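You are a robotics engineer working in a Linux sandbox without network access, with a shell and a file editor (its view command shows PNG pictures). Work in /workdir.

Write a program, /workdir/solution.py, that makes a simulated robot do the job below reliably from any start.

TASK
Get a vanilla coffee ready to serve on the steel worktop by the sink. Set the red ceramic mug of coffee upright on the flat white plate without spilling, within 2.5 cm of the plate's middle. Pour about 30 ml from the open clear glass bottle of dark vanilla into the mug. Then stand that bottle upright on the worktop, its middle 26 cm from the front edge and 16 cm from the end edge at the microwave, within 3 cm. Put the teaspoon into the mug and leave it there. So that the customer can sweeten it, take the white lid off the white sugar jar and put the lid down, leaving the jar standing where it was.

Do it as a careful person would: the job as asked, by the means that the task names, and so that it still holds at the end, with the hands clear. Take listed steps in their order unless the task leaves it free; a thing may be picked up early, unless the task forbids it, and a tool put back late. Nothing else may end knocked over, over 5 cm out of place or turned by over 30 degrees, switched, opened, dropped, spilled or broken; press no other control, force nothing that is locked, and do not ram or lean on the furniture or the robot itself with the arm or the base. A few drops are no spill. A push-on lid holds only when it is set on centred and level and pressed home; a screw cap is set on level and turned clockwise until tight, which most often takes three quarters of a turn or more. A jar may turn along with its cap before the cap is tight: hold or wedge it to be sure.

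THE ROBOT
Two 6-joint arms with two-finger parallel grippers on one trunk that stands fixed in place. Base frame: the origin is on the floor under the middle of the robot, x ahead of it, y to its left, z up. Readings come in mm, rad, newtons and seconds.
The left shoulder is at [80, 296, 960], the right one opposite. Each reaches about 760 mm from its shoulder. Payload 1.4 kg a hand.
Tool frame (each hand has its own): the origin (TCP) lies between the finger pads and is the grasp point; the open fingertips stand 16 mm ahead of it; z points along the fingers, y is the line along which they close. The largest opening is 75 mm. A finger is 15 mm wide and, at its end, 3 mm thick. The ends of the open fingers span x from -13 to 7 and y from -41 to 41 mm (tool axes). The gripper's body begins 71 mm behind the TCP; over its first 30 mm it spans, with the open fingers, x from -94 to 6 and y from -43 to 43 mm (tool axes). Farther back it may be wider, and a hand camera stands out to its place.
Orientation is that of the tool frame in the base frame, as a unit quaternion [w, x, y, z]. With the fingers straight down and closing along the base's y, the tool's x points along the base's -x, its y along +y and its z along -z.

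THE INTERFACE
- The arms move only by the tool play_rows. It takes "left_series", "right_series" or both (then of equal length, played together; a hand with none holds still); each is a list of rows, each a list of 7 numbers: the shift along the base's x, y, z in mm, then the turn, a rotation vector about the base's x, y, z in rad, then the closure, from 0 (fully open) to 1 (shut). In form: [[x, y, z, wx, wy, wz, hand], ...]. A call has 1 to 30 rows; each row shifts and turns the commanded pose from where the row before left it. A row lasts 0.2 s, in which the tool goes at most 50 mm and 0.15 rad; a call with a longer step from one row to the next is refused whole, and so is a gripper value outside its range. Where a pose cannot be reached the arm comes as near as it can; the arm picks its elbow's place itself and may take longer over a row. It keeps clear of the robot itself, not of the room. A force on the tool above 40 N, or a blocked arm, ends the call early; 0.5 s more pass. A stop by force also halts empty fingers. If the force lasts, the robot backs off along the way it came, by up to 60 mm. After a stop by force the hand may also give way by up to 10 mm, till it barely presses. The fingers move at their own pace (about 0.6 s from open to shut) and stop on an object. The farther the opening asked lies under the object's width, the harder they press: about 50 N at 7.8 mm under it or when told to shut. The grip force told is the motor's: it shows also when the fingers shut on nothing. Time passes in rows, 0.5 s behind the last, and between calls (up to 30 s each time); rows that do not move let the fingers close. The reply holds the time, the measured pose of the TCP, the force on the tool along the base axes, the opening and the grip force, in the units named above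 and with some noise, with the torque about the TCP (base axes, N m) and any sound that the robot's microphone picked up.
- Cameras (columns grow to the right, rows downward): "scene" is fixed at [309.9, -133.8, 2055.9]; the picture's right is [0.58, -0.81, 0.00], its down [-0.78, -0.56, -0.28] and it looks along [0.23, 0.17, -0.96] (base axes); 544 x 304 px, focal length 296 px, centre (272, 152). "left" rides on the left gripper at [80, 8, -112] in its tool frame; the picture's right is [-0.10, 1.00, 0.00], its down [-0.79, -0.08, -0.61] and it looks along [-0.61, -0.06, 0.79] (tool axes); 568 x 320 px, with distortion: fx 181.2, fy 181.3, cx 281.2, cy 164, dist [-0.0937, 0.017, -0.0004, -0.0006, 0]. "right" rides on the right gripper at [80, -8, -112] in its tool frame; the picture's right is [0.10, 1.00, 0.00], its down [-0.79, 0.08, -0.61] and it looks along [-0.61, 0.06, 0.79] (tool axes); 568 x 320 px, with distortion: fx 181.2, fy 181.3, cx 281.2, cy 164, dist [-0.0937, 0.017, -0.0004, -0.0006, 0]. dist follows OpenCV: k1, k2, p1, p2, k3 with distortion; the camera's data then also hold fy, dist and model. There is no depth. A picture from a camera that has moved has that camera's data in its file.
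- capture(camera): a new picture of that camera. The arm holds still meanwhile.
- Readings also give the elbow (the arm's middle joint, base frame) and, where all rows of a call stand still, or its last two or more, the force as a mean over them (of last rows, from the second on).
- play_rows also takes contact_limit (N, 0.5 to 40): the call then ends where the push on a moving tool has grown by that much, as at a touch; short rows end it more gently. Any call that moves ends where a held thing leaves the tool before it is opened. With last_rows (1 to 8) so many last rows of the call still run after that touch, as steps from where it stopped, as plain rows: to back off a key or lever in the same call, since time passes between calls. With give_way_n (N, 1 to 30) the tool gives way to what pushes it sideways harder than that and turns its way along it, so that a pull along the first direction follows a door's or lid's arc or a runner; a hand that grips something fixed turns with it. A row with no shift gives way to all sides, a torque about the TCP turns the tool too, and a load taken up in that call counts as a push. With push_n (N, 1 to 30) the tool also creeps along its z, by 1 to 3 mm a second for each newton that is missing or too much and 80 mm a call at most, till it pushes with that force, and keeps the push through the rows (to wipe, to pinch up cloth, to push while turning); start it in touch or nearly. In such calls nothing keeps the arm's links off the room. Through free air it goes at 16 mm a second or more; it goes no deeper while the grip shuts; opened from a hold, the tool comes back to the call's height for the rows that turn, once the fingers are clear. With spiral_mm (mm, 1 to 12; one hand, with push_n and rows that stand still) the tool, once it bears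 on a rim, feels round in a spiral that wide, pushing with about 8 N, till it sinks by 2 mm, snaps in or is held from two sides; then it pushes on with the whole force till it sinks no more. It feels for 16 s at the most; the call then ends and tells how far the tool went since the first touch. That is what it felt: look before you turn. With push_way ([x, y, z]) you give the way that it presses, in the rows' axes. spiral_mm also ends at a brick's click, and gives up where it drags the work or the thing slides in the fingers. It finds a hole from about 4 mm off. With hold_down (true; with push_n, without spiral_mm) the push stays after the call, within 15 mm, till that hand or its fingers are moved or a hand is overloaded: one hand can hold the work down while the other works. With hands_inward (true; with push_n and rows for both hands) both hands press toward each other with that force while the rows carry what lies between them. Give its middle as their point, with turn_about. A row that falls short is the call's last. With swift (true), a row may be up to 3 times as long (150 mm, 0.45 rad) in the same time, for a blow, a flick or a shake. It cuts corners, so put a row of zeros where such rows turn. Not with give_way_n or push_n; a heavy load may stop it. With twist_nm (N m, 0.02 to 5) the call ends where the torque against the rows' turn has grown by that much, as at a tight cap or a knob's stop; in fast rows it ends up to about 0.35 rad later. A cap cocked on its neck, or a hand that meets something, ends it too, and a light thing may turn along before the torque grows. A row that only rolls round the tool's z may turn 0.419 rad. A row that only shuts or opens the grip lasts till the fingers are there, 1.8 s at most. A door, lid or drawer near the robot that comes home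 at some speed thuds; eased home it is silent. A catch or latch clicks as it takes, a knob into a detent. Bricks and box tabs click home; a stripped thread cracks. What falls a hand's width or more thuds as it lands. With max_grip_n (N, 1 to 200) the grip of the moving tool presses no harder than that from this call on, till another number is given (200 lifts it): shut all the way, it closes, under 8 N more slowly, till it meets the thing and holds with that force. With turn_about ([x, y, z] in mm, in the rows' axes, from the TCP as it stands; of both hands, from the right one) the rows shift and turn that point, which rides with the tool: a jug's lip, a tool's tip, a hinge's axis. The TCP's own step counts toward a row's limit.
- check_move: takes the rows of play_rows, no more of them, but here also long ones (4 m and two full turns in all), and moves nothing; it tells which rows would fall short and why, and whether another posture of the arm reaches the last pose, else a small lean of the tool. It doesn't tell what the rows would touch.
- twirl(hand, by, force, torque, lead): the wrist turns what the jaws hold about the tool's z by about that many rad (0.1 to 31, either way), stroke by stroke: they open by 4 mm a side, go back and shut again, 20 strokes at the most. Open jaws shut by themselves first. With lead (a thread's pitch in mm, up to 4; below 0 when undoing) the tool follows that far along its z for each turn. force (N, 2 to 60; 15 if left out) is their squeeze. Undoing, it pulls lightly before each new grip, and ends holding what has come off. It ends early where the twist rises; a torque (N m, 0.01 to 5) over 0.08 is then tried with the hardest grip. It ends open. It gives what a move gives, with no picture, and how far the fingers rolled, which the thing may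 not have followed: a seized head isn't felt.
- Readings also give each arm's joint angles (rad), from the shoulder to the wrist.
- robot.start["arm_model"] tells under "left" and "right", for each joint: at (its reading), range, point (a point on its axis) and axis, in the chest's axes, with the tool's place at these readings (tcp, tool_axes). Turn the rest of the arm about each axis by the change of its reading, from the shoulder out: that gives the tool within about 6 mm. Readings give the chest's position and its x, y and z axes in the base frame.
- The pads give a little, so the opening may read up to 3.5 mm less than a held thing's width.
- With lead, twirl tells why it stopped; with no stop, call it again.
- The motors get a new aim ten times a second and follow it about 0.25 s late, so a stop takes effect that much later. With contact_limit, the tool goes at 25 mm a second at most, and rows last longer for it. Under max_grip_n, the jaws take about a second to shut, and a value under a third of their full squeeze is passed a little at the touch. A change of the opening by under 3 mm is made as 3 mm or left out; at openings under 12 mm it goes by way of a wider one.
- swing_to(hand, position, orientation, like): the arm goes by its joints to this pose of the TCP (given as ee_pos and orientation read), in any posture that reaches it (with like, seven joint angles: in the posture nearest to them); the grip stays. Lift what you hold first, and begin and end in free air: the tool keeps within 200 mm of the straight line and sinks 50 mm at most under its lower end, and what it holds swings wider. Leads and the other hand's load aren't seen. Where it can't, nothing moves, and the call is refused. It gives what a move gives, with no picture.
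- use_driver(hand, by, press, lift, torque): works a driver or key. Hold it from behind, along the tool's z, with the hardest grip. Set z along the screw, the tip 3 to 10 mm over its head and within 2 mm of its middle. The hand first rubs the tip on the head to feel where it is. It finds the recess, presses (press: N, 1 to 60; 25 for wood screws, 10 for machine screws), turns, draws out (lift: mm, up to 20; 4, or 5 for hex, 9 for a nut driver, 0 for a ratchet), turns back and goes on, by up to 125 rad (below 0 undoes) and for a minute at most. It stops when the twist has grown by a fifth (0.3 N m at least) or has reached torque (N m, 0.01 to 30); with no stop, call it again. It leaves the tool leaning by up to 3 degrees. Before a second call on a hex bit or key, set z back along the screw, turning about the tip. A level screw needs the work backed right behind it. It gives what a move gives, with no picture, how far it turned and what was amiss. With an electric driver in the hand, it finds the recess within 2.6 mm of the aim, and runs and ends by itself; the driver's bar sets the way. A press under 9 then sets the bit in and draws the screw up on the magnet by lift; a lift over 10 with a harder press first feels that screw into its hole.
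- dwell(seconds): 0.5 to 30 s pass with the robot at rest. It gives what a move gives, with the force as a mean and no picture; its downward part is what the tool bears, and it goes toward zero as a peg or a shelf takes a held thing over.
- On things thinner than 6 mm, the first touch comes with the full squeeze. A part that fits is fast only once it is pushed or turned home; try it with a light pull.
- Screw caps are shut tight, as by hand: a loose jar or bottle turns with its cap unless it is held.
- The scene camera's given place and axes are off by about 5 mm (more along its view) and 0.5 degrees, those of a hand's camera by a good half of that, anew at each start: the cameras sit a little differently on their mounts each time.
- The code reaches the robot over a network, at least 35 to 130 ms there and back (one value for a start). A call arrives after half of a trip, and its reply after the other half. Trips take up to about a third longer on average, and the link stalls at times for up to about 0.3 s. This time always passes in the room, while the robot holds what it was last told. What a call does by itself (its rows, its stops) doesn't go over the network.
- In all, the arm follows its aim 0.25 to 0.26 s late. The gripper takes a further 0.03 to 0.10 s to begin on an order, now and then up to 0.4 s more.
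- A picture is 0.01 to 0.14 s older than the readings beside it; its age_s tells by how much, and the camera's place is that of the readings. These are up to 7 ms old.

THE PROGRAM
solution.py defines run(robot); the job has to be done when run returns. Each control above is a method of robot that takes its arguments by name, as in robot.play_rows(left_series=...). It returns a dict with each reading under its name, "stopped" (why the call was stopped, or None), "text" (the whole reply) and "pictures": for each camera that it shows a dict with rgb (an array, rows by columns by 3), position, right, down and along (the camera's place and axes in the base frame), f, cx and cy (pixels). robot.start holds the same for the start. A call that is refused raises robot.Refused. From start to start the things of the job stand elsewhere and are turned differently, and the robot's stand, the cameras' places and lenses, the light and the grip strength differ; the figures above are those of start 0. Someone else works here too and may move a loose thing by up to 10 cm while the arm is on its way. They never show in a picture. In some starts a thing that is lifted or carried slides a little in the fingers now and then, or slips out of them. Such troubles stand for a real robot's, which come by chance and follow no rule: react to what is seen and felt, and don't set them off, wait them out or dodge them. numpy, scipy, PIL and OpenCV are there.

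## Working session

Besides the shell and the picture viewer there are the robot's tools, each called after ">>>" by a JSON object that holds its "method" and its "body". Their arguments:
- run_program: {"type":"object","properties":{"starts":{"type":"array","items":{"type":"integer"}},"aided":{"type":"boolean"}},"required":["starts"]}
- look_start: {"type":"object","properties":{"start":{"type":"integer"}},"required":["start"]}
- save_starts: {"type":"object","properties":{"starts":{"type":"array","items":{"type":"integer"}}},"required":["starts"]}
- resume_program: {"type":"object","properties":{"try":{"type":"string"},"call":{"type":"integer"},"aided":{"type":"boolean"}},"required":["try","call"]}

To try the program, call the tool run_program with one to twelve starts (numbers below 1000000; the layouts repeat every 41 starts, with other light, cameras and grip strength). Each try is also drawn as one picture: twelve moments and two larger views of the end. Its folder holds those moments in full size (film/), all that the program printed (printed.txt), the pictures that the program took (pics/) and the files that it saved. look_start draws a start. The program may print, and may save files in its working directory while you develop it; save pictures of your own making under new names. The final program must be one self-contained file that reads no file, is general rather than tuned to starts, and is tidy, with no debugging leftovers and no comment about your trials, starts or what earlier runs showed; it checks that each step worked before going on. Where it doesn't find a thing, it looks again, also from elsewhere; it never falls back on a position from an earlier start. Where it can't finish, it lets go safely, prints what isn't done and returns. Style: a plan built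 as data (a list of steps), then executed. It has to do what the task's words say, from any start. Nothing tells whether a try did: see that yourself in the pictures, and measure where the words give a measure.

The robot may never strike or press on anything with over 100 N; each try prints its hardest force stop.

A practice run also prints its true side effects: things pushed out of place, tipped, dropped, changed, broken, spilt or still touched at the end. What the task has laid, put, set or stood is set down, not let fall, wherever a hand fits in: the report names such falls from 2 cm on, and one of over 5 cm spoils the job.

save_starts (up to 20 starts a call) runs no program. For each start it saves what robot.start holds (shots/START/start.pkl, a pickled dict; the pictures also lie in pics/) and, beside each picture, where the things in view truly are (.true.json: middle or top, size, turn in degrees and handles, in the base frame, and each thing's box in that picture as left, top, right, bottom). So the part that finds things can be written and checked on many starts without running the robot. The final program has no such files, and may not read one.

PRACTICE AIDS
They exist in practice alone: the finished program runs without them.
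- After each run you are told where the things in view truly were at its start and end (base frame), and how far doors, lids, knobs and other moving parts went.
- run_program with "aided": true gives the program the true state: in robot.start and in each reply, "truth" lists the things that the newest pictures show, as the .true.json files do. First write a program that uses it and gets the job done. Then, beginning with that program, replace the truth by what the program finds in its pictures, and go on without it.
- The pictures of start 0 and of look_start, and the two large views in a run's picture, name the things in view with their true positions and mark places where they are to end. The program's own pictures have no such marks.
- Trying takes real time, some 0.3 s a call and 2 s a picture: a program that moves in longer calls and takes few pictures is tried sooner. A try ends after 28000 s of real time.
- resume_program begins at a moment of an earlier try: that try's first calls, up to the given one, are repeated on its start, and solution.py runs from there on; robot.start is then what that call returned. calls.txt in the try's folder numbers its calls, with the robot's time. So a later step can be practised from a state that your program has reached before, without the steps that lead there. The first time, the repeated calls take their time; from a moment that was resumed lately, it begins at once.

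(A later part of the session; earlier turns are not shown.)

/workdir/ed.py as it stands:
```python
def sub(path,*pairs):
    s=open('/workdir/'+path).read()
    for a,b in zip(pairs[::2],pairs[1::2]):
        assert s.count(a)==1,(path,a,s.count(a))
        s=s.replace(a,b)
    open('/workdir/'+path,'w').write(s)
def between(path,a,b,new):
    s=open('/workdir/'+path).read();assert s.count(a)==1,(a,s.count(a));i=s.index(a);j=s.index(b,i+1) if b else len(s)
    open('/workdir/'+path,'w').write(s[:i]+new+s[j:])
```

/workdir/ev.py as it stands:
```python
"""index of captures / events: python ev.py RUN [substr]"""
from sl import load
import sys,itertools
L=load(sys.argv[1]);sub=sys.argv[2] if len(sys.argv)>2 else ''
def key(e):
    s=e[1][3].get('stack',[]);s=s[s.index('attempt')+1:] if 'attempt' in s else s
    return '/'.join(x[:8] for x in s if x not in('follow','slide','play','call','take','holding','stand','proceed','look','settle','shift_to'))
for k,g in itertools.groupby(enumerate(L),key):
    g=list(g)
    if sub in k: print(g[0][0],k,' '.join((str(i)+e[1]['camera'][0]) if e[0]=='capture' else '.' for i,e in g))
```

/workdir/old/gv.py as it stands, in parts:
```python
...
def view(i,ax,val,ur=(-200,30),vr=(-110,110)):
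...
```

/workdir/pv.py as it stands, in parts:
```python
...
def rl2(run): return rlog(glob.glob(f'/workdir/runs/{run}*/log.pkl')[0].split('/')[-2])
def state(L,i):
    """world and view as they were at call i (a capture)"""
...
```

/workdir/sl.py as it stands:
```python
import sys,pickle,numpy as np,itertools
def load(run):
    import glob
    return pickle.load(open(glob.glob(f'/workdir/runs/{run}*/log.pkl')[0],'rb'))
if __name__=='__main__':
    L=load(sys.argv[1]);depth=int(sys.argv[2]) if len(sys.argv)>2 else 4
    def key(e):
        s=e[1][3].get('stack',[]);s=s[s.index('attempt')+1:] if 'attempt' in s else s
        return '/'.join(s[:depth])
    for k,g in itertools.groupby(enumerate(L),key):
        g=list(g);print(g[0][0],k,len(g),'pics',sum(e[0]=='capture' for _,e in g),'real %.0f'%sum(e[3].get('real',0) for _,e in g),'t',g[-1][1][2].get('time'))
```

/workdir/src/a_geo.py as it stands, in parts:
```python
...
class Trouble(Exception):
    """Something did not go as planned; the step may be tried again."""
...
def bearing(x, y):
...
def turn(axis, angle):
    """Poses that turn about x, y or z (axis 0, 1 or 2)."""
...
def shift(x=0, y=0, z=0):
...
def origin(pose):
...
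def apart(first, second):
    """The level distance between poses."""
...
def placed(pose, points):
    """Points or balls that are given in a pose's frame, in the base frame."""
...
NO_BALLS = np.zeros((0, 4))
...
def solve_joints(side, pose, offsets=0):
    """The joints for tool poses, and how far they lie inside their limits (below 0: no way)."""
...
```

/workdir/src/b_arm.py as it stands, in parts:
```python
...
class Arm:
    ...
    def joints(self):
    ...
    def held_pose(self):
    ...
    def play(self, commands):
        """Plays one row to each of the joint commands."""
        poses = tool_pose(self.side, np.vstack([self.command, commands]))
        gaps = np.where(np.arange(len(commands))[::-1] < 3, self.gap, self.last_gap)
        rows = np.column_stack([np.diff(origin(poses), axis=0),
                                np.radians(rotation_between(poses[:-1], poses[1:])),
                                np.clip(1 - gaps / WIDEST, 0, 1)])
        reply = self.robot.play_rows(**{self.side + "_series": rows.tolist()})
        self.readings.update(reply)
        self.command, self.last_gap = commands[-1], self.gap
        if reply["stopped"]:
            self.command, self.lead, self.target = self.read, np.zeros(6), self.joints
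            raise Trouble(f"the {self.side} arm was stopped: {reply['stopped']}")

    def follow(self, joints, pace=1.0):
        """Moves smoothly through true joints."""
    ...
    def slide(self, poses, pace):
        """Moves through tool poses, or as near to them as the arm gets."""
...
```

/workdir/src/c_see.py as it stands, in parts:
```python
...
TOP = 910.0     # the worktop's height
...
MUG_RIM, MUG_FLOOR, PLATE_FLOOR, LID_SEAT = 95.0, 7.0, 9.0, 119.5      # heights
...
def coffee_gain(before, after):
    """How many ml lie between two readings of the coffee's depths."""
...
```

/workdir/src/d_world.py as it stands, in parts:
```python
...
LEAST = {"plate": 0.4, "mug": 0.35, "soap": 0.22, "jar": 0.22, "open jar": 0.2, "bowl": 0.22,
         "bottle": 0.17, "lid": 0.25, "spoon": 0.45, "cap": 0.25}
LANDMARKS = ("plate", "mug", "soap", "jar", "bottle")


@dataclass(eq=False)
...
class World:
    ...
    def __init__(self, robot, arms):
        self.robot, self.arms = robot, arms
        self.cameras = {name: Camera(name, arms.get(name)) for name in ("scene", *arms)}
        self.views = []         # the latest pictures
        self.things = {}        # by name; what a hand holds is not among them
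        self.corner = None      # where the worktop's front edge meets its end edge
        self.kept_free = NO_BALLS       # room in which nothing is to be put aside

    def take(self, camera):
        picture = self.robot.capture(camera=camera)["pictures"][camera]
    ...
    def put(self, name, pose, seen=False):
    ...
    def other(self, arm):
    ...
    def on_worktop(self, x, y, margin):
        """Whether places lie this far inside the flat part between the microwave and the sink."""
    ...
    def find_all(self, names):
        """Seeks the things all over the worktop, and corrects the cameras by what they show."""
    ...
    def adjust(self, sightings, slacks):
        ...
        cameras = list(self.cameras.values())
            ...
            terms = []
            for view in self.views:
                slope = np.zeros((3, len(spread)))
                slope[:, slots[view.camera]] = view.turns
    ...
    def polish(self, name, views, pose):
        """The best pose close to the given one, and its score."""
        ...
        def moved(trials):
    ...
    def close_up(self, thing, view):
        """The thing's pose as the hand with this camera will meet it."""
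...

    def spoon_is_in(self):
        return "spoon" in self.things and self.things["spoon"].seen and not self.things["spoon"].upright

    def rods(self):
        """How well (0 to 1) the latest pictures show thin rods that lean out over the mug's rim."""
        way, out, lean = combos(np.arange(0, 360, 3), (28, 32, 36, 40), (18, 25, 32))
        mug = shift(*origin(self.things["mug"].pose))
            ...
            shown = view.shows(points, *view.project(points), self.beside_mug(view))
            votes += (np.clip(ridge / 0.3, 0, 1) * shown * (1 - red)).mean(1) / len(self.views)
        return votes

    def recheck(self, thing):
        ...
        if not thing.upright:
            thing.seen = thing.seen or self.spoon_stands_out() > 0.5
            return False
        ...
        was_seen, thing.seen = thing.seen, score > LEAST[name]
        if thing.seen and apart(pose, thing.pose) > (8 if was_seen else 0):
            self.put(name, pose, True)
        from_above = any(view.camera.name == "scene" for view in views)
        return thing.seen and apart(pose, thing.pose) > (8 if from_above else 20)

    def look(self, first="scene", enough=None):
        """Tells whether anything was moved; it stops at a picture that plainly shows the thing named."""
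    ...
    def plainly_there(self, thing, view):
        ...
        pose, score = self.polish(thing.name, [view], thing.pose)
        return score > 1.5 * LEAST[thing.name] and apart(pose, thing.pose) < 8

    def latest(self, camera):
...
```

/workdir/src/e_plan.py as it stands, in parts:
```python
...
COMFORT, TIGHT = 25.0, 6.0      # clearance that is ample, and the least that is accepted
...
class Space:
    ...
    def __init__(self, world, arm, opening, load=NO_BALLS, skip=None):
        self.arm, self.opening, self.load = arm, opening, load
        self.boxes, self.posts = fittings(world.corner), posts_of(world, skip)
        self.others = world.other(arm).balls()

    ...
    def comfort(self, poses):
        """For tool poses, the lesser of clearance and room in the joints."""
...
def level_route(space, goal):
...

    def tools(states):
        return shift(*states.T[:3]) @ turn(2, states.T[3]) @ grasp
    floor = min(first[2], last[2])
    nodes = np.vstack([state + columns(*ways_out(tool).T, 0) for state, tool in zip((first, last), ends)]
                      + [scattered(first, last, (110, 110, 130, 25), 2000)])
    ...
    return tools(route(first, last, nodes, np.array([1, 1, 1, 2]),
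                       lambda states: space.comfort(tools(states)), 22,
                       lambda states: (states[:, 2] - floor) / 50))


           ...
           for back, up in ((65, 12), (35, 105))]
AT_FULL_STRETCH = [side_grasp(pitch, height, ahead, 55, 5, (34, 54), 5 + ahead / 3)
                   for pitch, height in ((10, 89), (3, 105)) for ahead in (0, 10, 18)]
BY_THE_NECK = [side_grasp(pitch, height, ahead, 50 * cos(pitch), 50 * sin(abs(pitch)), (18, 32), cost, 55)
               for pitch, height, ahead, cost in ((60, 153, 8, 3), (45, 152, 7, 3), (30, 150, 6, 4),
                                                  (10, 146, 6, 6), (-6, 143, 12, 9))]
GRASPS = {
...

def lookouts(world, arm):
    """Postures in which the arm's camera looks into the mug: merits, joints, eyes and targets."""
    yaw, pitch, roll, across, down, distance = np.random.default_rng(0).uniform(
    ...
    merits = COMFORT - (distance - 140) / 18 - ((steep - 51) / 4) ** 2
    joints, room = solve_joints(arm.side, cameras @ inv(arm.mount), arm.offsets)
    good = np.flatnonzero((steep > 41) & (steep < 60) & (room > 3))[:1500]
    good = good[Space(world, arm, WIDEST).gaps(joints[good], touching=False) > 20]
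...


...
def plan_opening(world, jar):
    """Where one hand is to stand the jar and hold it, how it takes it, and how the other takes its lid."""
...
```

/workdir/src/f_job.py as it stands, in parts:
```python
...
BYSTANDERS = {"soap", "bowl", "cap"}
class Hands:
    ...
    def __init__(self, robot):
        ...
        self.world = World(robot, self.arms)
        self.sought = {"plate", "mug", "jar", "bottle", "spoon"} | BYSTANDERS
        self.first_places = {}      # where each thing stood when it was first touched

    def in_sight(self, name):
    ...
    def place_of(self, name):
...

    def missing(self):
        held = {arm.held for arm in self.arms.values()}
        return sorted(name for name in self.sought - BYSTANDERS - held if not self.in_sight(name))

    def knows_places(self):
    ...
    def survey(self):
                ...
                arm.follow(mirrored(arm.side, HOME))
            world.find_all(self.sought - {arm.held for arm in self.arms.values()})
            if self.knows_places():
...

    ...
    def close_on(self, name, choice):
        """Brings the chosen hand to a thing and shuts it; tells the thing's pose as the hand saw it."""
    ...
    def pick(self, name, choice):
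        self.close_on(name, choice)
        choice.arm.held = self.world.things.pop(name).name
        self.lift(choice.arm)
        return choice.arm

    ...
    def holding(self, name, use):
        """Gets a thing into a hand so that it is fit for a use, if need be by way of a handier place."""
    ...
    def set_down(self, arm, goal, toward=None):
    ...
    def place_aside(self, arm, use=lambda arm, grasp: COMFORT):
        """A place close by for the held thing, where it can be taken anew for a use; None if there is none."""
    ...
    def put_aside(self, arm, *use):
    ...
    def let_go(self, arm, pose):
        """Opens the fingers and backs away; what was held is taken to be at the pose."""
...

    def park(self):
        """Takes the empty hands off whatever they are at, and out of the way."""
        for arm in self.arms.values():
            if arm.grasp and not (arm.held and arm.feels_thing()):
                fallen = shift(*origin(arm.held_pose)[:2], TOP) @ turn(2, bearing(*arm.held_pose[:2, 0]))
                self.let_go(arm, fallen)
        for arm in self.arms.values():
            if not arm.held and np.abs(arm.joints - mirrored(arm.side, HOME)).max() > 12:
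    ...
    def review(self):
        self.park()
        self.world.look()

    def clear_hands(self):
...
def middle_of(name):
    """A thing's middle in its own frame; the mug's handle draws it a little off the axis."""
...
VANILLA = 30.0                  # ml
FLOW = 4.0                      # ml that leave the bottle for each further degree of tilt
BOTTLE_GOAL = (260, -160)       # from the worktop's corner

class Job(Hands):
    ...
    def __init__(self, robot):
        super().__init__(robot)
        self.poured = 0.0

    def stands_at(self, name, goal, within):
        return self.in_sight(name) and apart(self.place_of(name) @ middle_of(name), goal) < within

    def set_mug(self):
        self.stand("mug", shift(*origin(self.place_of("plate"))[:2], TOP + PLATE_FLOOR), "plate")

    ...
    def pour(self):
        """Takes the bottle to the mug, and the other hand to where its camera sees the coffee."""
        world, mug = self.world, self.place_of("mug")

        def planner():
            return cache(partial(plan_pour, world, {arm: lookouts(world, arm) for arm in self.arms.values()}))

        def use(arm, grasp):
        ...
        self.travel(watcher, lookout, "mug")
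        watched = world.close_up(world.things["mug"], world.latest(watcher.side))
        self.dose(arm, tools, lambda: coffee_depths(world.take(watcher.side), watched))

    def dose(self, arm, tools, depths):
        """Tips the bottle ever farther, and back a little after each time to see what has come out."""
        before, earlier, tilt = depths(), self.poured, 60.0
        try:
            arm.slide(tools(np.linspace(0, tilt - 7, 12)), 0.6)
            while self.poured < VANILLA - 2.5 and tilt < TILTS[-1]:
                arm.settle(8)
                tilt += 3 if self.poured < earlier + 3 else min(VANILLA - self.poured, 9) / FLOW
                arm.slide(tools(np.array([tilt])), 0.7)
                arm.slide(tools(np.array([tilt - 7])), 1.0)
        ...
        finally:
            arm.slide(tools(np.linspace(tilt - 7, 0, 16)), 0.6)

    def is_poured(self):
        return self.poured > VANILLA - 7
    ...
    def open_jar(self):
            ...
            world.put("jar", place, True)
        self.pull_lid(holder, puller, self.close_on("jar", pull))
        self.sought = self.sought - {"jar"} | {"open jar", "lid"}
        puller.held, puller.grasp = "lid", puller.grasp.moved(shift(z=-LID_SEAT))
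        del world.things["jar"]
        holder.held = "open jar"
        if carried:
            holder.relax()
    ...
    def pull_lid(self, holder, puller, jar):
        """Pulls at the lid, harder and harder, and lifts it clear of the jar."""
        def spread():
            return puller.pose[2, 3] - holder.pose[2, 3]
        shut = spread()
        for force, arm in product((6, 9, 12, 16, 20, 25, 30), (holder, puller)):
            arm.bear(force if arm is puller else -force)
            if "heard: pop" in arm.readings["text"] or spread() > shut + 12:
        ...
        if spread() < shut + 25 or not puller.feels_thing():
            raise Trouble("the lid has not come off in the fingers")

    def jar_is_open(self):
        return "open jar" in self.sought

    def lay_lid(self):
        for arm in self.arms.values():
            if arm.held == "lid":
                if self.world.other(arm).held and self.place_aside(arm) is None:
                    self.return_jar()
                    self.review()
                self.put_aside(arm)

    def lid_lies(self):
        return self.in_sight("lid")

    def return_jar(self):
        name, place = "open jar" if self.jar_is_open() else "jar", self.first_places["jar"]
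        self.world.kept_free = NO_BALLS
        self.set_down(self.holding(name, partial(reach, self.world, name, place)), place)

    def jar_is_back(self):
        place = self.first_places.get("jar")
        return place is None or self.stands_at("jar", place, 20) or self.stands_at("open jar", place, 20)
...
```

```bash
cd /workdir && cp -r src src_ctx7_begin && cat > e1.py <<'EOF'
from ed import *
# 1 spoon check
sub('src/d_world.py',
'''        self.kept_free = NO_BALLS       # room in which nothing is to be put aside
''','''        self.kept_free = NO_BALLS       # room in which nothing is to be put aside
        self.bare_rods = 0      # what rods() tells of the mug without the spoon
''',
'''        """How well (0 to 1) the latest pictures show thin rods that lean out over the mug's rim."""
''','''        """How well (0 to 1) the resting cameras show each thin rod that leans out over the mug's rim."""
''',
'''        for view in self.views:
            points = placed(inv(view.pose) @ rods,''','''        for view in self.views[:3]:
            points = placed(inv(view.pose) @ rods,''',
'''.mean(1) / len(self.views)
''','''.mean(1) / 3
''',
'''thing.seen or self.spoon_stands_out() > 0.5''','''thing.seen or (self.rods() - self.bare_rods).max() > 0.2''',
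# 2 false moved
'''        if thing.seen and apart(pose, thing.pose) > (8 if was_seen else 0):
            self.put(name, pose, True)
        from_above = any(view.camera.name == "scene" for view in views)
        return thing.seen and apart(pose, thing.pose) > (8 if from_above else 20)
''','''        moved = thing.seen and apart(pose, thing.pose) > MOVED
        if moved or thing.seen and not was_seen:
            self.put(name, pose, True)
        return moved
''',
'''apart(pose, thing.pose) < 8
''','''apart(pose, thing.pose) < MOVED
''',
'''LANDMARKS = ("plate", "mug", "soap", "jar", "bottle")
''','''LANDMARKS = ("plate", "mug", "soap", "jar", "bottle")
MOVED = 16.0        # a thing that shows farther than this from its place has been moved
''')
EOF
python e1.py; python ev.py 019_start116 | tail -40; cat runs/019_start116*/printed.txt 2>/dev/null | head -30; ls; ls runs 2>/dev/null | tail -3
```

```text
316 dip_spoo/review 316s 317l 318r
319 dip_spoo/pick/close_on/travel . 320r . 322r . 324r
325 dip_spoo/pick/close_on .
326 dip_spoo/pick/close_on/touch_do . .
328 dip_spoo/pick/close_on/grip .
329 dip_spoo/pick/lift .
330 dip_spoo/travel . 331s 332l . 334s 335l . . 338s 339l
340 dip_spoo/touch_do . . .
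343 dip_spoo/let_go/relax .
344 dip_spoo/let_go/grip .
345 dip_spoo/let_go .
346 review/park/travel .
347 review 347s 348l 349r
350 survey 350s 351l 352r . 354l . 356l . . 359r . 361r .
363 review 363s 364l 365r
366 survey 366s 367l 368r . 370l . 372l . . 375r . 377r .
379 open_jar/close_on/travel . 380r . 382r . 384r
385 open_jar/close_on . .
387 open_jar/close_on/grip .
388 open_jar/lower/carry/lift .
389 open_jar/lower/carry . .
391 open_jar/lower/touch_do . .
393 open_jar/relax .
394 open_jar/close_on/travel . 395l . 397l 398s . 400l 401s 402r
403 review/park/let_go/relax .
404 review/park/let_go/grip .
405 review/park/let_go .
406 review/park/travel . .
408 review 408s 409l 410r 411s 412l 413r 414s 415l 416r 417s 418l 419r 420s 421l 422r 423s 424l 425r 426s 427l 428r 429s 430l 431r 432s 433l 434r 435s 436l 437r 438s 439l 440r
441 return_j/pick/close_on/travel . 442l . 444l . 446l
447 return_j/pick/close_on . .
449 return_j/pick/close_on/grip .
450 return_j/pick/lift .
451 return_j/set_down/lower/carry . . .
454 return_j/set_down/lower/touch_do . .
456 return_j/set_down/let_go/relax .
457 return_j/set_down/let_go/grip .
458 return_j/set_down/let_go .
459 review/park/travel .
460 review 460s 461l 462r
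Trouble (stand the bottle in its place): the left arm was stopped: stopped in row 13 (left hand): the held thing left the tool; the commanded pose is now the measured one
Trouble (find the things): not found: bottle, spoon
Trouble (find the things): not found: bottle
Trouble (stand the bottle in its place): the fingers have missed the bottle
Trouble (stand the bottle in its place): the fingers have missed the bottle
Trouble (stand the bottle in its place): the bottle does not show from close by
Trouble (stand the bottle in its place): the bottle does not show from close by
Trouble (stand the bottle in its place): the fingers have missed the bottle
Trouble (take the lid off the sugar jar): the two hands cannot meet at the jar
Trouble (take the lid off the sugar jar): something has been moved
Trouble (take the lid off the sugar jar): the two hands cannot meet at the jar
Trouble (take the lid off the sugar jar): the two hands cannot meet at the jar
Trouble (take the lid off the sugar jar): the two hands cannot meet at the jar
Trouble (take the lid off the sugar jar): the two hands cannot meet at the jar
Not done: stand the bottle in its place; take the lid off the sugar jar; put the lid down
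calls 463 real 2647 cpu 248
build.sh
crop.py
dbg.py
dbg2.py
dbg3.py
dbg4.py
dv.py
e1.py
ed.py
ev.py
fit1.py
fit2.py
fit3.py
geo.py
k_.py
kin.py
lay.py
loc.py
mont.py
off.py
offall.sh
old
ov.py
pics
pv.py
rl.py
runs
shots
showlog.py
sl.py
solution.py
src
src_ctx7_begin
start0
t0.py
t1.py
t10.py
t11.py
t12.py
t13.py
t14.py
t15.py
t16.py
t17.py
t18.py
t19.py
t2.py
t20.py
t21.py
t22.py
t23.py
t24.py
t25.py
t26.py
t27.py
t2b.py
t3.py
t4.py
t5.py
t6.py
t7.py
t8.py
t9.py
tr.py
util.py
v
vp.py
walls.pkl
x1.py
x2.py
019_start132
019_start86
019_start92
```

```bash
cd /workdir && cat t17.py; cat off.py; cat offall.sh; cat rl.py | head -40
```

```text
"""replay a look: python t17.py RUN i j k"""
from pv import *
L=rl2(sys.argv[1])
for grp in sys.argv[2:]:
    ix=[int(x) for x in grp.split(',')]
    w,v=state(L,ix[0]);w.views=[]
    for i in ix:
        w.robot.o=L[i][2];w.views.append(w.take(L[i][1]['camera']))
    print(grp)
    for t in list(w.things.values()):
        if not t.upright: continue
        per=[]
        for v in w.views:
            if w.shown(t,v)>.5:
                p,s=w.polish(t.name,[v],t.pose);per.append('%s %.2f %s'%(v.camera.name[0],s,(origin(p)-origin(t.pose))[:2].round()))
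        p0=t.pose.copy();m=w.recheck(t)
        print('  ',t.name,origin(p0)[:2].round(),'MOVED' if m else '',t.seen,(origin(w.things[t.name].pose)-origin(p0))[:2].round(),per)
"""offline planner test with a kinematic fake"""
from dv import *
import dv,pickle,io,contextlib
class Fake:
    class Refused(Exception): pass
    def __init__(s,lay):
        s.start=pickle.load(open(f'shots/{lay}/start.pkl','rb'));s.n=0;s.rows=0;s.notes=[]
    def play_rows(s,**kw):
        (k,rows),=kw.items();side=k.split('_')[0];a=s.job.arms[side];rows=np.array(rows);s.n+=1;s.rows+=len(rows)
        assert len(rows)<=30 and norm(rows[:,:3],axis=1).max()<=50 and norm(rows[:,3:6],axis=1).max()<=.15,(len(rows),norm(rows[:,:3],axis=1).max(),norm(rows[:,3:6],axis=1).max())
        q=sys._getframe(1).f_locals['commands'][-1]-a.lead-a.give(a.target)
        f=sys._getframe(1);st=[]
        while f: st.append(f.f_code.co_name);L=f.f_locals if f.f_code.co_name=='touch_down' else None;f=f.f_back;q=a.read if L and 'depth' in L else q
        if 'open_jar' in st and 'bear' in st and a.pull>8: q=a.read+[0,-3,0,0,0,0]
        sg=SIDES[side];ang=np.radians([-sg*q[0],q[1],0,q[2],q[3],90+sg*q[4],-sg*q[5]])
        op=a.gap if a.gap>0 else (np.mean(a.grasp.width) if a.grasp else 0)
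        return {side+'_joint angles':ang,side+'_opening':op,'stopped':None,'text':''}
def sim(lay,seed=0,jit=8):
    rng=np.random.default_rng(seed*100+lay);T=layout(lay);r=Fake(lay);j=Job(r);r.job=j;w=j.world
    c=np.array(T['brown vanilla cap']['centre'][:2])+[-150,70];w.corner=c
    for n in('plate','mug','jar','bottle','spoon','cap'):
        t=T[NAMES[n]];w.put(n,shift(*(truepos(t,n)+rng.uniform(-jit,jit,2)*(n!='cap')*(seed>0)),TOP)@turn(2,t['yaw'] if n in('mug','spoon') else 0),True)
    w.put('soap',shift(*(c+[550,-600]),TOP),True);w.put('bowl',shift(*(c+[500,-380]),TOP),True)
    for a in j.arms.values():
        a.offsets=rng.normal(size=6)*[.6,.7,.9,2,2.5,3]*(seed>0);a.follow(mirrored(a.side,HOME))
    def look(*a):
        for t in w.things.values(): t.seen=True
        return False
    w.look=look;w.regauge=lambda a:None;w.latest=lambda c:None;w.take=lambda c:None;w.close_up=lambda t,v:t.pose
    d=[50.]
    def cd(v,m): d[0]-=2;return np.full(20,d[0])
    dv.coffee_depths=cd
    out=[];pk=j.close_on
    def close_on(name,ch):
        if ch.arm: out.append(f"{name[:3]}{ch.arm.side[0].upper()}{np.degrees(np.arcsin(-ch.grasp.tool[2,2])):.0f}:{ch.merit:.0f}")
        return pk(name,ch)
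    j.close_on=close_on
    t=time.time()
    try:
        for st in PLAN[1:]:
            if not st.is_done(j): st.do(j);j.review()
            assert st.is_done(j),st.words
    except Trouble as e: out.append('FAIL '+st.words[:12]+': '+str(e))
    return j,f"{lay:2d} "+' '.join(out)+f" | {r.n} {r.rows} {time.time()-t:.0f}s"
def main():
    seed=int(sys.argv[1])
    for lay in map(int,sys.argv[2:]): print(sim(lay,seed)[1],flush=True)
def top(w,extra=(),side=False,size=1.0):
    """top view (x up, y left) of things and ball sets"""
    im=np.full((int(700*size),int(1000*size),3),255,np.uint8)
    def P(x,y): return (int((550-y)*size),int((850-x)*size))
    for p in posts_of(w,None): cv2.circle(im,P(p[0],p[1]),int(p[3]*size),(0,0,0),2 if p[2]>TOP+50 else 1)
    cv2.line(im,P(w.corner[0],w.corner[1]),P(w.corner[0],-500),(0,0,0));cv2.line(im,P(w.corner[0],w.corner[1]),P(900,w.corner[1]),(0,0,0))
    for B,c in extra:
        for b in B.reshape(-1,4): cv2.circle(im,P(b[0],b[1]),int(b[3]*size),c,1)
    return im
def staged(lay,seed=0,upto='mug'):
    rng=np.random.default_rng(seed*100+lay);T=layout(lay);r=Fake(lay);j=Job(r);r.job=j;w=j.world
    c=np.array(T['brown vanilla cap']['centre'][:2])+[-150,70];w.corner=c
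    for n in('plate','mug','jar','bottle','spoon','cap'):
        t=T[NAMES[n]];w.put(n,shift(*truepos(t,n),TOP)@turn(2,t['yaw'] if n in('mug','spoon') else 0),True)
    w.put('soap',shift(*(c+[550,-600]),TOP),True);w.put('bowl',shift(*(c+[500,-380]),TOP),True)
    for a in j.arms.values(): a.follow(mirrored(a.side,HOME))
    if upto: w.put('mug',shift(*origin(w.things['plate'].pose)[:2],TOP+9)@turn(2,120),True)
    return j,w,*j.arms.values()
def why(sp,poses):
    q,room=solve_joints(sp.arm.side,poses,sp.arm.offsets)
    if room.min()<.3:
        i=room.argmin();d=np.minimum(q[i]-LOWEST,HIGHEST-q[i]);return f'j{d.argmin()+1}' if d.min()<.3 else 'far%.0f'%-room.min()
    B=arm_balls(sp.arm.side,q,sp.opening,sp.load).reshape(-1,4);P=B.T[:3];g={}
    for n,b in zip('sink tap beyond trolley micro wall stand mast'.split(),sp.boxes[1:]): g[n]=(box_gap(P,b)-B[:,3]).min()
    for p in sp.posts: g['p%d'%(p[2]-TOP)]=min(g.get('p%d'%(p[2]-TOP),1e3),(post_gap(P,p)-B[:,3]).min())
    g['arm']=ball_gaps(B,sp.others);k=min(g,key=g.get);return f'{k}:{g[k]:.0f}'
if __name__=='__main__': main()
export OMP_NUM_THREADS=1 OPENBLAS_NUM_THREADS=1
python off.py $1 $(seq 0 20) > /tmp/o1.txt 2>&1 &
python off.py $1 $(seq 21 40) > /tmp/o2.txt 2>&1; wait; cat /tmp/o1.txt /tmp/o2.txt
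import pickle,cv2,numpy as np
def rlog(run):
    L=pickle.load(open(f'/workdir/runs/{run}/log.pkl','rb'))
    for n,kw,o,tag in L:
        for p in o['pictures'].values(): p['rgb']=cv2.imdecode(np.frombuffer(p['rgb'],np.uint8),-1)
    return L
```

```bash
cd /workdir && cat pv.py; cat > t28.py <<'EOF'
from pv import *
L=rl2('019_start116')
for i in (366,379,411):
    w,v=state(L,i) if L[i][0]=='capture' else state(L,i+1)
    print(i,{n:(origin(t.pose)[:2].round().tolist(),t.seen) for n,t in w.things.items()},w.corner)
    print({s:a.joints.round().tolist() for s,a in w.arms.items()})
    try:
        r=plan_opening(w,w.things['jar'].pose);print(origin(r[0]),r[1].merit,r[1].arm.side)
    except Trouble as e: print(e)
EOF
python t28.py
```

```text
"""pictures of a run with the world's overlay: python pv.py RUN cols scale idx..."""
from dv import *
import glob
def rl2(run): return rlog(glob.glob(f'/workdir/runs/{run}*/log.pkl')[0].split('/')[-2])
def state(L,i):
    """world and view as they were at call i (a capture)"""
    rd=dict(L[0][2]);arms={s:Arm(None,s,rd) for s in SIDES};f=Feed();w=World(f,arms)
    for n,kw,o,t in L[1:i+1]:
        if n!='capture': rd.update(o)
    n,kw,o,t=L[i]
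    for k,c in w.cameras.items(): c.correct(t['errors'][k])
    for s,a in arms.items():
        d=t['arms'][s];a.held=d['held'];a.grasp=None if d['grasp'] is None else Grasp(d['grasp'],None,None,0,(0,99),0)
    w.corner=t['corner']
    for k,(p,s) in t['things'].items(): w.put(k,p,s)
    f.o=o
    return w,(w.take(kw['camera']) if n=='capture' else None)
def overlay(L,i,scale=1,plain=False):
    w,v=state(L,i);items=[(t.shape,t.pose) for t in w.things.values()]+[(SHAPES[a.held],a.held_pose) for a in w.arms.values() if a.held]
    return np.ascontiguousarray(draw(v,[] if plain else items,scale=scale))
if __name__=='__main__':
    L=rl2(sys.argv[1]);ix=[int(x) for x in sys.argv[4:]]
    cv2.imwrite('v/a.png',mont([overlay(L,abs(i),float(sys.argv[3]),i<0) for i in ix],int(sys.argv[2]),ix))
366 {'spoon': ([454.0, -8.0], np.True_), 'plate': ([447.0, -1.0], np.True_), 'mug': ([455.0, -7.0], np.True_), 'soap': ([857.0, -262.0], np.True_), 'jar': ([468.0, 142.0], np.True_), 'bowl': ([756.0, -11.0], np.True_), 'bottle': ([443.0, -202.0], np.False_), 'cap': ([454.0, 272.0], np.True_)} [306. 342.]
{'left': [25.0, -35.0, 89.0, 81.0, -20.0, 12.0], 'right': [-24.0, -35.0, 90.0, 82.0, 19.0, -12.0]}
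the two hands cannot meet at the jar
379 {'spoon': ([454.0, -8.0], np.True_), 'plate': ([448.0, -1.0], np.True_), 'mug': ([455.0, -8.0], np.True_), 'soap': ([856.0, -264.0], np.True_), 'jar': ([469.0, 141.0], np.True_), 'bowl': ([756.0, -11.0], np.True_), 'bottle': ([444.0, -205.0], np.True_), 'cap': ([455.0, 272.0], np.True_)} [306. 342.]
{'left': [24.0, -35.0, 90.0, 81.0, -19.0, 11.0], 'right': [58.0, 17.0, 73.0, 27.0, -44.0, 19.0]}
the two hands cannot meet at the jar
411 {'spoon': ([454.0, -8.0], np.True_), 'plate': ([448.0, -1.0], np.True_), 'mug': ([455.0, -8.0], np.True_), 'soap': ([856.0, -264.0], np.True_), 'bowl': ([756.0, -11.0], np.True_), 'bottle': ([419.0, -216.0], np.False_), 'cap': ([455.0, 272.0], np.True_), 'jar': ([374.0, -139.0], np.True_)} [306. 342.]
{'left': [25.0, -35.0, 90.0, 81.0, -19.0, 11.0], 'right': [-26.0, -35.0, 89.0, 82.0, 20.0, -13.0]}
the two hands cannot meet at the jar
```

```bash
cd /workdir && cat t21.py; python t21.py 019_start132 019_start112 019_start124 019_start86 019_start111 019_start109 019_start116 019_start92; ls runs | tr '\n' ' '
```

```text
"""pour log: python t21.py RUN..."""
from pv import *
for run in sys.argv[1:]:
    L=rl2(run);out=[];ts=[]
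    for i,(n,kw,o,t) in enumerate(L):
        if n=='capture' and 'dose' in t.get('stack',[]): out.append((i,round(float(t.get("tilt",0)),1),round(float(t["poured"]),1)));ts.append(o.get('time'))
    print(run,out,'final %.1f'%L[-1][3]['poured'],ts[:1],ts[-1:])
019_start132 [(123, 0.0, 0.0), (127, 63.0, 0.0), (130, 66.0, -0.4), (133, 69.0, -0.4), (136, 72.0, -0.4), (139, 75.0, -0.4), (142, 78.0, -0.4), (145, 81.0, 1.1), (148, 84.0, 0.0), (151, 87.0, 0.0), (154, 90.0, -0.4), (157, 93.0, 0.9), (160, 95.2, 16.9)] final 30.2 [None] [None]
019_start112 [(96, 0.0, 0.0), (100, 63.0, 0.0), (103, 66.0, -0.7), (106, 69.0, -0.7), (109, 72.0, -1.1), (112, 75.0, -1.2), (115, 78.0, -1.1), (118, 81.0, -2.5), (121, 84.0, -1.8), (124, 87.0, -1.8), (127, 90.0, -2.8), (130, 93.0, -2.9), (133, 96.0, -1.1), (136, 98.2, 18.6)] final 30.1 [None] [None]
019_start124 [(74, 0.0, 0.0), (78, 63.0, 0.0), (81, 66.0, -2.5), (84, 69.0, -2.5), (87, 72.0, -2.8), (90, 75.0, -2.8), (93, 78.0, -2.1), (96, 81.0, -2.1), (99, 84.0, -0.7), (102, 87.0, -1.4), (105, 90.0, -0.7), (108, 93.0, 0.0), (111, 95.2, 8.9), (114, 97.2, 22.1)] final 31.9 [None] [None]
019_start86 [(134, 0.0, 0.0), (138, 63.0, 0.0), (141, 66.0, -0.7), (144, 69.0, -0.7), (147, 72.0, -0.4), (150, 75.0, -2.1), (153, 78.0, -2.0), (156, 81.0, -1.8), (159, 84.0, -2.0), (162, 87.0, -2.1), (165, 90.0, -1.8), (168, 92.2, 5.4), (171, 94.3, 21.9)] final 29.1 [None] [None]
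019_start111 [(158, 0.0, 0.0), (162, 63.0, 0.0), (165, 66.0, -0.7), (168, 69.0, 0.0), (171, 72.0, -0.7), (174, 75.0, -1.4), (177, 78.0, -1.1), (180, 81.0, -2.5), (183, 84.0, -2.8), (186, 87.0, -3.2), (189, 90.0, -1.4), (192, 93.0, -0.7), (195, 95.2, 19.3)] final 31.9 [None] [None]
019_start109 [(154, 0.0, 0.0), (158, 63.0, 0.0), (161, 66.0, -1.1), (164, 69.0, -2.1), (167, 72.0, -1.1), (170, 75.0, -1.4), (173, 78.0, -2.5), (176, 81.0, -2.5), (179, 84.0, -1.4), (182, 87.0, -1.4), (185, 90.0, -0.2), (188, 93.0, 1.2), (191, 95.2, 4.3), (194, 97.5, 19.4)] final 34.3 [None] [None]
019_start116 [(78, 0.0, 0.0), (82, 63.0, 0.0), (85, 66.0, -0.4), (88, 69.0, -0.4), (91, 72.0, 0.4), (94, 75.0, 0.4), (97, 78.0, -1.1), (100, 81.0, -0.7), (103, 84.0, -0.7), (106, 87.0, -1.4), (109, 90.0, 0.7), (112, 93.0, -1.1), (115, 96.0, -0.7), (118, 98.2, 19.8)] final 34.2 [None] [None]
019_start92 [(94, 0.0, 0.0), (98, 63.0, 0.0), (101, 66.0, 0.0), (118, 0.0, 0.0), (122, 63.0, 0.0), (125, 66.0, -0.4), (128, 69.0, -1.8), (131, 72.0, -2.9), (134, 75.0, -2.5), (137, 78.0, -2.9), (140, 81.0, -2.9), (143, 84.0, -3.6), (146, 87.0, -5.4), (149, 90.0, -4.3), (152, 93.0, -3.9), (155, 95.2, 14.4), (158, 96.1, 26.7)] final 34.0 [None] [None]
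004_start1 005_start0 006_start0 006_start31 007_start0 008_start0 009_start0 010_start0 011_start0 012_start0 013_start0 014_start0 015_start0 015_start17 015_start18 015_start2 015_start25 015_start30 015_start34 015_start37 015_start38 015_start6 015_start8 015_start9 016_start0 017_start0 018_start83 018_start85 018_start90 018_start91 019_start109 019_start111 019_start112 019_start116 019_start124 019_start132 019_start86 019_start92 
```

```bash
cd /workdir && cat > e2.py <<'EOF'
from ed import *
sub('src/b_arm.py',
'''            self.command, self.lead, self.target = self.read, np.zeros(6), self.joints
''','''            self.command, self.lead, self.target = self.read, np.zeros(6), self.joints
            if "left the tool" in reply["stopped"]:
                self.gap = self.last_gap = max(self.opening, 1)
''')
sub('src/d_world.py','"lid": 0.25','"lid": 0.38',
'''    def spoon_is_in(self):
        return "spoon"''','''    def identify(self, name, names):
        """Which of the names the latest pictures give a thing; it is kept under that one."""
        pose = self.things.pop(name).pose
        name = max(names, key=lambda name: self.polish(name, self.views, pose)[1])
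        self.put(name, pose, True)
        return name

    def spoon_is_in(self):
        return "spoon"''')
sub('src/e_plan.py',
'''        self.arm, self.opening, self.load = arm, opening, load
''','''        self.world, self.arm, self.opening, self.load = world, arm, opening, load
''',
'''    floor = min(first[2], last[2])
''','''
    def dislike(states):
        return (states[:, 2] - floor) / 50 + 3 * ~space.world.on_worktop(*states.T[:2], 15)
    floor = min(first[2], last[2])
''',
'''                       lambda states: space.comfort(tools(states)), 22,
                       lambda states: (states[:, 2] - floor) / 50))
''','''                       lambda states: space.comfort(tools(states)), 22, dislike))
''',
'''(34, 54), 5 + ahead / 3)''','''(34, 54), 5 + ahead / 2)''','''for ahead in (0, 10, 18)]''','''for ahead in (0, 8, 16)]''',
'''((60, 153, 8, 3), (45, 152, 7, 3), (30, 150, 6, 4),
                                                  (10, 146, 6, 6), (-6, 143, 12, 9))]''',
'''((60, 153, 0, 3), (45, 150, 0, 3), (30, 148, 0, 4),
                                                  (10, 146, 3, 6), (-6, 143, 4, 8), (-6, 143, 12, 12))]''',
'''def lookouts(world, arm):
    """Postures in which the arm's camera looks into the mug: merits, joints, eyes and targets."""''',
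'''def lookouts(world, arm, tried):
    """Postures in which the arm's camera looks into the mug: merits, joints, eyes and targets."""''',
'''    joints, room = solve_joints(arm.side, cameras @ inv(arm.mount), arm.offsets)
''','''    merits -= 8 * sum(norm(origin(cameras) - eye, axis=1) < 60 for eye in tried)
    joints, room = solve_joints(arm.side, cameras @ inv(arm.mount), arm.offsets)
''')
sub('src/f_job.py',
'''        self.sought = {"plate", "mug", "jar", "bottle", "spoon"} | BYSTANDERS
''','''        self.jar = "jar"            # the sugar jar's name: "open jar" once its lid is off
        self.lost = set()           # what has left the fingers without being set down
''',
'''    def missing(self):
        held = {arm.held for arm in self.arms.values()}
        return sorted(name for name in self.sought - BYSTANDERS - held if not self.in_sight(name))
''','''    def sought(self):
        held = {arm.held for arm in self.arms.values()}
        return ({"plate", "mug", "bottle", "spoon", self.jar} | self.lost) - held

    def missing(self):
        return sorted(name for name in self.sought() if not self.in_sight(name))
''',
'''world.find_all(self.sought - {arm.held for arm in self.arms.values()})''','''world.find_all(self.sought() | BYSTANDERS)''',
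'''        choice.arm.held = self.world.things.pop(name).name
''','''        choice.arm.held = self.world.things.pop(name).name
        self.lost.discard(name)
''',
'''                fallen = shift(*origin(arm.held_pose)[:2], TOP) @ turn(2, bearing(*arm.held_pose[:2, 0]))
                self.let_go(arm, fallen)
''','''                self.lost |= {arm.held} - {None}
                self.let_go(arm, self.landing(arm))
''',
'''    def park(self):
''','''    def landing(self, arm):
        """Where to look first for a thing that has left this hand."""
        pose = arm.held_pose
        if arm.held == "spoon" and apart(pose, self.world.things["mug"].pose) < 35:
            return pose
        return shift(*origin(pose)[:2], TOP) @ turn(2, bearing(*pose[:2, 0]))

    def park(self):
''',
'''        self.park()
        self.world.look()
''','''        """Gets the empty hands out of the way and looks at everything; a lost lid may be on the jar."""
        self.park()
        self.world.look()
        if "lid" in self.lost and self.jar in self.world.things:
            self.jar = self.world.identify(self.jar, ("jar", "open jar"))
            if self.jar == "jar":
                self.lost.remove("lid")
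                self.world.things.pop("lid", None)
''',
'''        self.poured = 0.0

    def stands_at(self, name, goal, within):
        return self.in_sight(name) and apart(self.place_of(name) @ middle_of(name), goal) < within
''','''        self.poured = 0.0
        self.eyes = []      # from where the coffee has been watched

    def stands_at(self, name, goal, within):
        return (self.in_sight(name) and name not in self.lost
                and apart(self.place_of(name) @ middle_of(name), goal) < within)
''',
'''            return cache(partial(plan_pour, world, {arm: lookouts(world, arm) for arm in self.arms.values()}))
''','''            watching = {arm: lookouts(world, arm, self.eyes) for arm in self.arms.values()}
            return cache(partial(plan_pour, world, watching))
''',
'''        watched = world.close_up(world.things["mug"], world.latest(watcher.side))
''','''        self.eyes.append(origin(watcher.pose @ watcher.mount))
        watched = world.close_up(world.things["mug"], world.latest(watcher.side))
''',
'''self.poured, 60.0''','''self.poured, 70.0''',
'''self.poured < VANILLA - 2.5 and''','''self.poured < VANILLA - 4 and''',
'''                tilt += 3 if self.poured < earlier + 3 else min(VANILLA - self.poured, 9) / FLOW
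''','''                sip = np.clip((VANILLA - DRIP - self.poured) / FLOW, 0.3, 2.25)
                tilt += sip if self.poured > earlier + 3 else 3
''',
'''            arm.slide(tools(np.linspace(tilt - 7, 0, 16)), 0.6)
''','''            arm.slide(tools(np.linspace(tilt - 7, 0, 16)), 0.6)
            self.poured = earlier + coffee_gain(before, depths())
''',
'''FLOW = 4.0                      # ml that leave the bottle for each further degree of tilt
''','''DRIP, FLOW = 5.0, 4.0           # ml that leave the bottle at each dip, and for each further degree
''',
'''        self.place_of("mug")
        arm = self.holding("spoon"''','''        self.place_of("mug")
        if self.in_sight("spoon"):
            world.bare_rods = world.rods()
        arm = self.holding("spoon"''',
'''        self.pull_lid(holder, puller, self.close_on("jar", pull))
        self.sought = self.sought - {"jar"} | {"open jar", "lid"}
        puller.held, puller.grasp = "lid", puller.grasp.moved(shift(z=-LID_SEAT))
        del world.things["jar"]
        holder.held = "open jar"
''','''        self.pull_lid(holder, puller, self.close_on("jar", pull))
        puller.held, puller.grasp = "lid", puller.grasp.moved(shift(z=-LID_SEAT))
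        del world.things["jar"]
        holder.held = self.jar = "open jar"
''',
'''        shut = spread()
''','''        shut = spread()
        self.lost.add("lid")        # until it is felt in the fingers, clear of the jar
''',
'''            raise Trouble("the lid has not come off in the fingers")

    def jar_is_open(self):
        return "open jar" in self.sought
''','''            raise Trouble("the lid has not come off in the fingers")
        self.lost.remove("lid")

    def jar_is_open(self):
        return self.jar == "open jar"
''')
between('src/f_job.py','    def lay_lid(self):','\n\nStep = ','''    def lay_lid(self):
        arm = self.holding("lid", lambda arm, grasp: COMFORT)
        if self.world.other(arm).held and self.place_aside(arm) is None:
            self.return_jar()
            self.review()
        self.put_aside(arm)

    def lid_lies(self):
        return "lid" in self.world.things and "lid" not in self.lost

    def return_jar(self):
        place = self.first_places["jar"]
        self.world.kept_free = NO_BALLS
        self.set_down(self.holding(self.jar, partial(reach, self.world, self.jar, place)), place)

    def jar_is_back(self):
        return "jar" not in self.first_places or self.stands_at(self.jar, self.first_places["jar"], 20)
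''')
sub('off.py','w.look=look;','w.rods=lambda:0;w.look=look;')
EOF
python e2.py && bash build.sh && cat dv.py | head -30 && bash offall.sh 1
```

```text
import sys,time,glob
from rl import *
from mont import mont
from lay import layout
for f in sorted(glob.glob('/workdir/src/[a-y]_*.py')): exec(compile(open(f).read(),f,'exec'))
np.set_printoptions(precision=1,suppress=True,linewidth=200)
NAMES={'mug':'mug','plate':'side plate','bottle':'vanilla bottle','jar':'sugar jar','cap':'brown vanilla cap','spoon':'teaspoon','lid':'white sugar lid'}
def truepos(t,n):
    c=np.array(t['centre'][:2],float)
    if n=='mug': c-=19*np.array([cos(t['yaw']),sin(t['yaw'])])
    if n=='spoon': c+=48*np.array([cos(t['yaw']),sin(t['yaw'])])
    return c
class Feed:
    def capture(self,camera): return self.o
def survey_views(run):
    L=rlog(run);readings=dict(L[0][2]);arms={s:Arm(None,s,readings) for s in SIDES};f=Feed();w=World(f,arms)
    for n,kw,o,tag in L[1:]:
        if n=='capture': f.o=o;w.take(kw['camera'])
        else: readings.update(o)
    w.adjust((4,3,2,1.5,1,.7,.5,.4))
    return w
def draw(v,items,mask=False,scale=1):
    im=v.rgb[:,:,::-1].astype(np.uint8).copy()
    if mask:
        m=cv2.resize(v.screened,(v.width,v.height),interpolation=0)<9000;im[m]=im[m]//2+np.array([80,40,0],np.uint8)
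    im=cv2.resize(im,None,fx=scale,fy=scale,interpolation=cv2.INTER_CUBIC)
    for shape,pose in items:
        local=(inv(v.pose)@pose)[None];eye=origin(inv(local))
        P,_,F=shape.outline(eye,2);P=placed(local,P);F=F>0;a,r=v.project(P)
        for x,y in zip(a[F],r[F]):
Still running in the background as job /tmp/bash_jobs.1000/e1d585a1615b (pid 6641).
```

```bash
cd /workdir && cat /tmp/o1.txt /tmp/o2.txt; nproc
```

```text
 0 mugL35:22 botL17:12 spoR70:23 spoL70:14 jarR18:14 jarL50:14 | 110 836 29s
 1 mugR50:25 botL22:17 botL45:22 spoR70:17 jarR18:5 jarL50:5 | 119 885 26s
 2 mugR50:25 botL28:16 spoR80:8 jarR18:5 jarL50:5 | 107 875 26s
 3 mugR25:18 botL10:10 spoR90:11 jarR18:4 jarL50:4 | 109 916 19s
 4 mugR35:23 mugL35:10 botL10:10 spoL42:19 spoR70:22 spoR90:8 jarL18:-2 jarR42:-2 | 154 1269 26s
 5 mugR35:21 botL30:19 botL22:14 spoR70:17 jarR18:6 jarL50:6 | 121 992 45s
 6 mugR35:23 botL17:21 botR22:17 spoR70:13 jarR18:14 jarL42:14 | 110 892 30s
 7 mugR50:25 botR17:15 spoR70:17 jarR18:7 jarL50:7 | 108 881 40s
 8 mugL24:9 botL17:9 spoL55:21 spoL90:9 jarL18:-2 jarR42:-2 | 123 1018 17s
 9 mugR35:23 botL3:6 botL17:14 spoR90:24 spoR70:17 jarR18:5 jarL50:5 | 138 1103 50s
10 mugR35:23 botL3:10 botR22:16 spoR90:10 jarR18:14 jarL50:14 | 111 953 27s
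11 mugR35:23 botL22:19 spoR90:11 jarR18:5 jarL50:5 | 106 832 20s
12 mugR35:23 botR22:17 botL30:21 spoR70:17 jarR18:5 jarL50:5 | 119 937 29s
13 mugR35:23 botL22:14 spoR70:12 jarR18:14 jarL42:14 | 97 815 17s
14 mugR50:25 botL22:16 spoR70:17 jarR18:5 jarL50:5 | 107 843 28s
15 mugR35:23 botL17:16 spoL55:22 spoL70:17 jarR18:6 jarL50:6 | 122 947 28s
16 mugR50:25 botL17:17 spoR55:20 spoR70:17 jarL18:15 jarR50:15 | 110 811 36s
17 mugR25:18 botR22:17 spoR70:16 jarL18:15 jarR50:15 | 97 826 20s
18 mugR25:18 botL22:17 spoR42:19 spoR70:17 jarR18:15 jarL50:15 | 111 861 20s
19 mugR35:23 botL13:11 spoL55:22 spoR70:17 jarR18:12 jarL50:12 | 111 905 32s
20 mugR50:25 botL17:11 spoR90:11 jarR18:7 jarL50:7 | 109 919 17s
21 mugR35:23 botL17:14 spoR70:17 jarL18:15 jarR50:15 | 95 709 16s
22 mugR50:25 botL22:16 spoR70:17 jarR18:11 jarL50:11 | 97 763 26s
23 mugR35:23 botR17:13 spoR70:16 jarL18:6 jarR50:6 | 108 924 28s
24 mugR50:25 botL22:21 spoR70:17 jarR18:6 jarL50:6 | 108 838 21s
25 mugR50:25 botL3:5 botR22:18 spoR80:8 jarL18:15 jarR50:15 | 110 906 24s
26 mugR50:25 botL17:16 spoR70:17 jarR18:14 jarL50:14 | 96 755 27s
27 mugR35:23 FAIL pour 30 ml o: no hand can take the bottle | 18 128 27s
28 mugR50:25 botL22:20 spoR90:12 jarR18:6 jarL50:6 | 104 837 24s
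29 mugR50:23 mugR35:12 botL22:24 botR10:8 botL22:25 spoR70:23 spoR90:12 jarR18:13 jarL42:13 | 154 1218 56s
30 mugR35:23 botR-6:7 botR22:14 botL30:19 spoR70:17 jarL18:4 jarR50:4 | 135 1109 48s
31 mugR35:23 mugL35:22 botL17:8 spoR70:23 spoL70:15 jarR18:10 jarL42:10 | 127 1050 33s
32 mugR35:23 botL10:12 spoR80:24 spoR70:17 jarR18:14 jarL42:14 | 109 822 21s
33 mugR50:25 botL10:5 spoR70:16 jarR18:6 jarL50:6 | 107 846 18s
34 mugR50:25 botL22:7 botL45:22 spoR70:17 jarR18:-0 jarL42:-0 | 123 1037 39s
35 mugR35:23 botL22:19 spoR90:23 spoR70:17 jarR18:5 jarL50:5 | 122 983 32s
36 mugR50:25 botL17:16 spoR70:17 jarL18:13 jarR42:13 | 95 736 24s
37 mugR25:18 botL3:6 botR22:13 spoR70:18 spoR70:16 jarL18:11 jarR42:11 | 127 1084 34s
38 mugL35:23 botL10:9 spoL42:19 spoL70:16 jarR18:13 jarL42:13 | 110 866 28s
39 mugR50:25 botL17:18 spoR80:8 jarR18:14 jarL50:14 | 95 716 18s
40 mugR35:23 botL22:16 spoR70:17 jarR18:15 jarL50:15 | 95 696 19s
2
```

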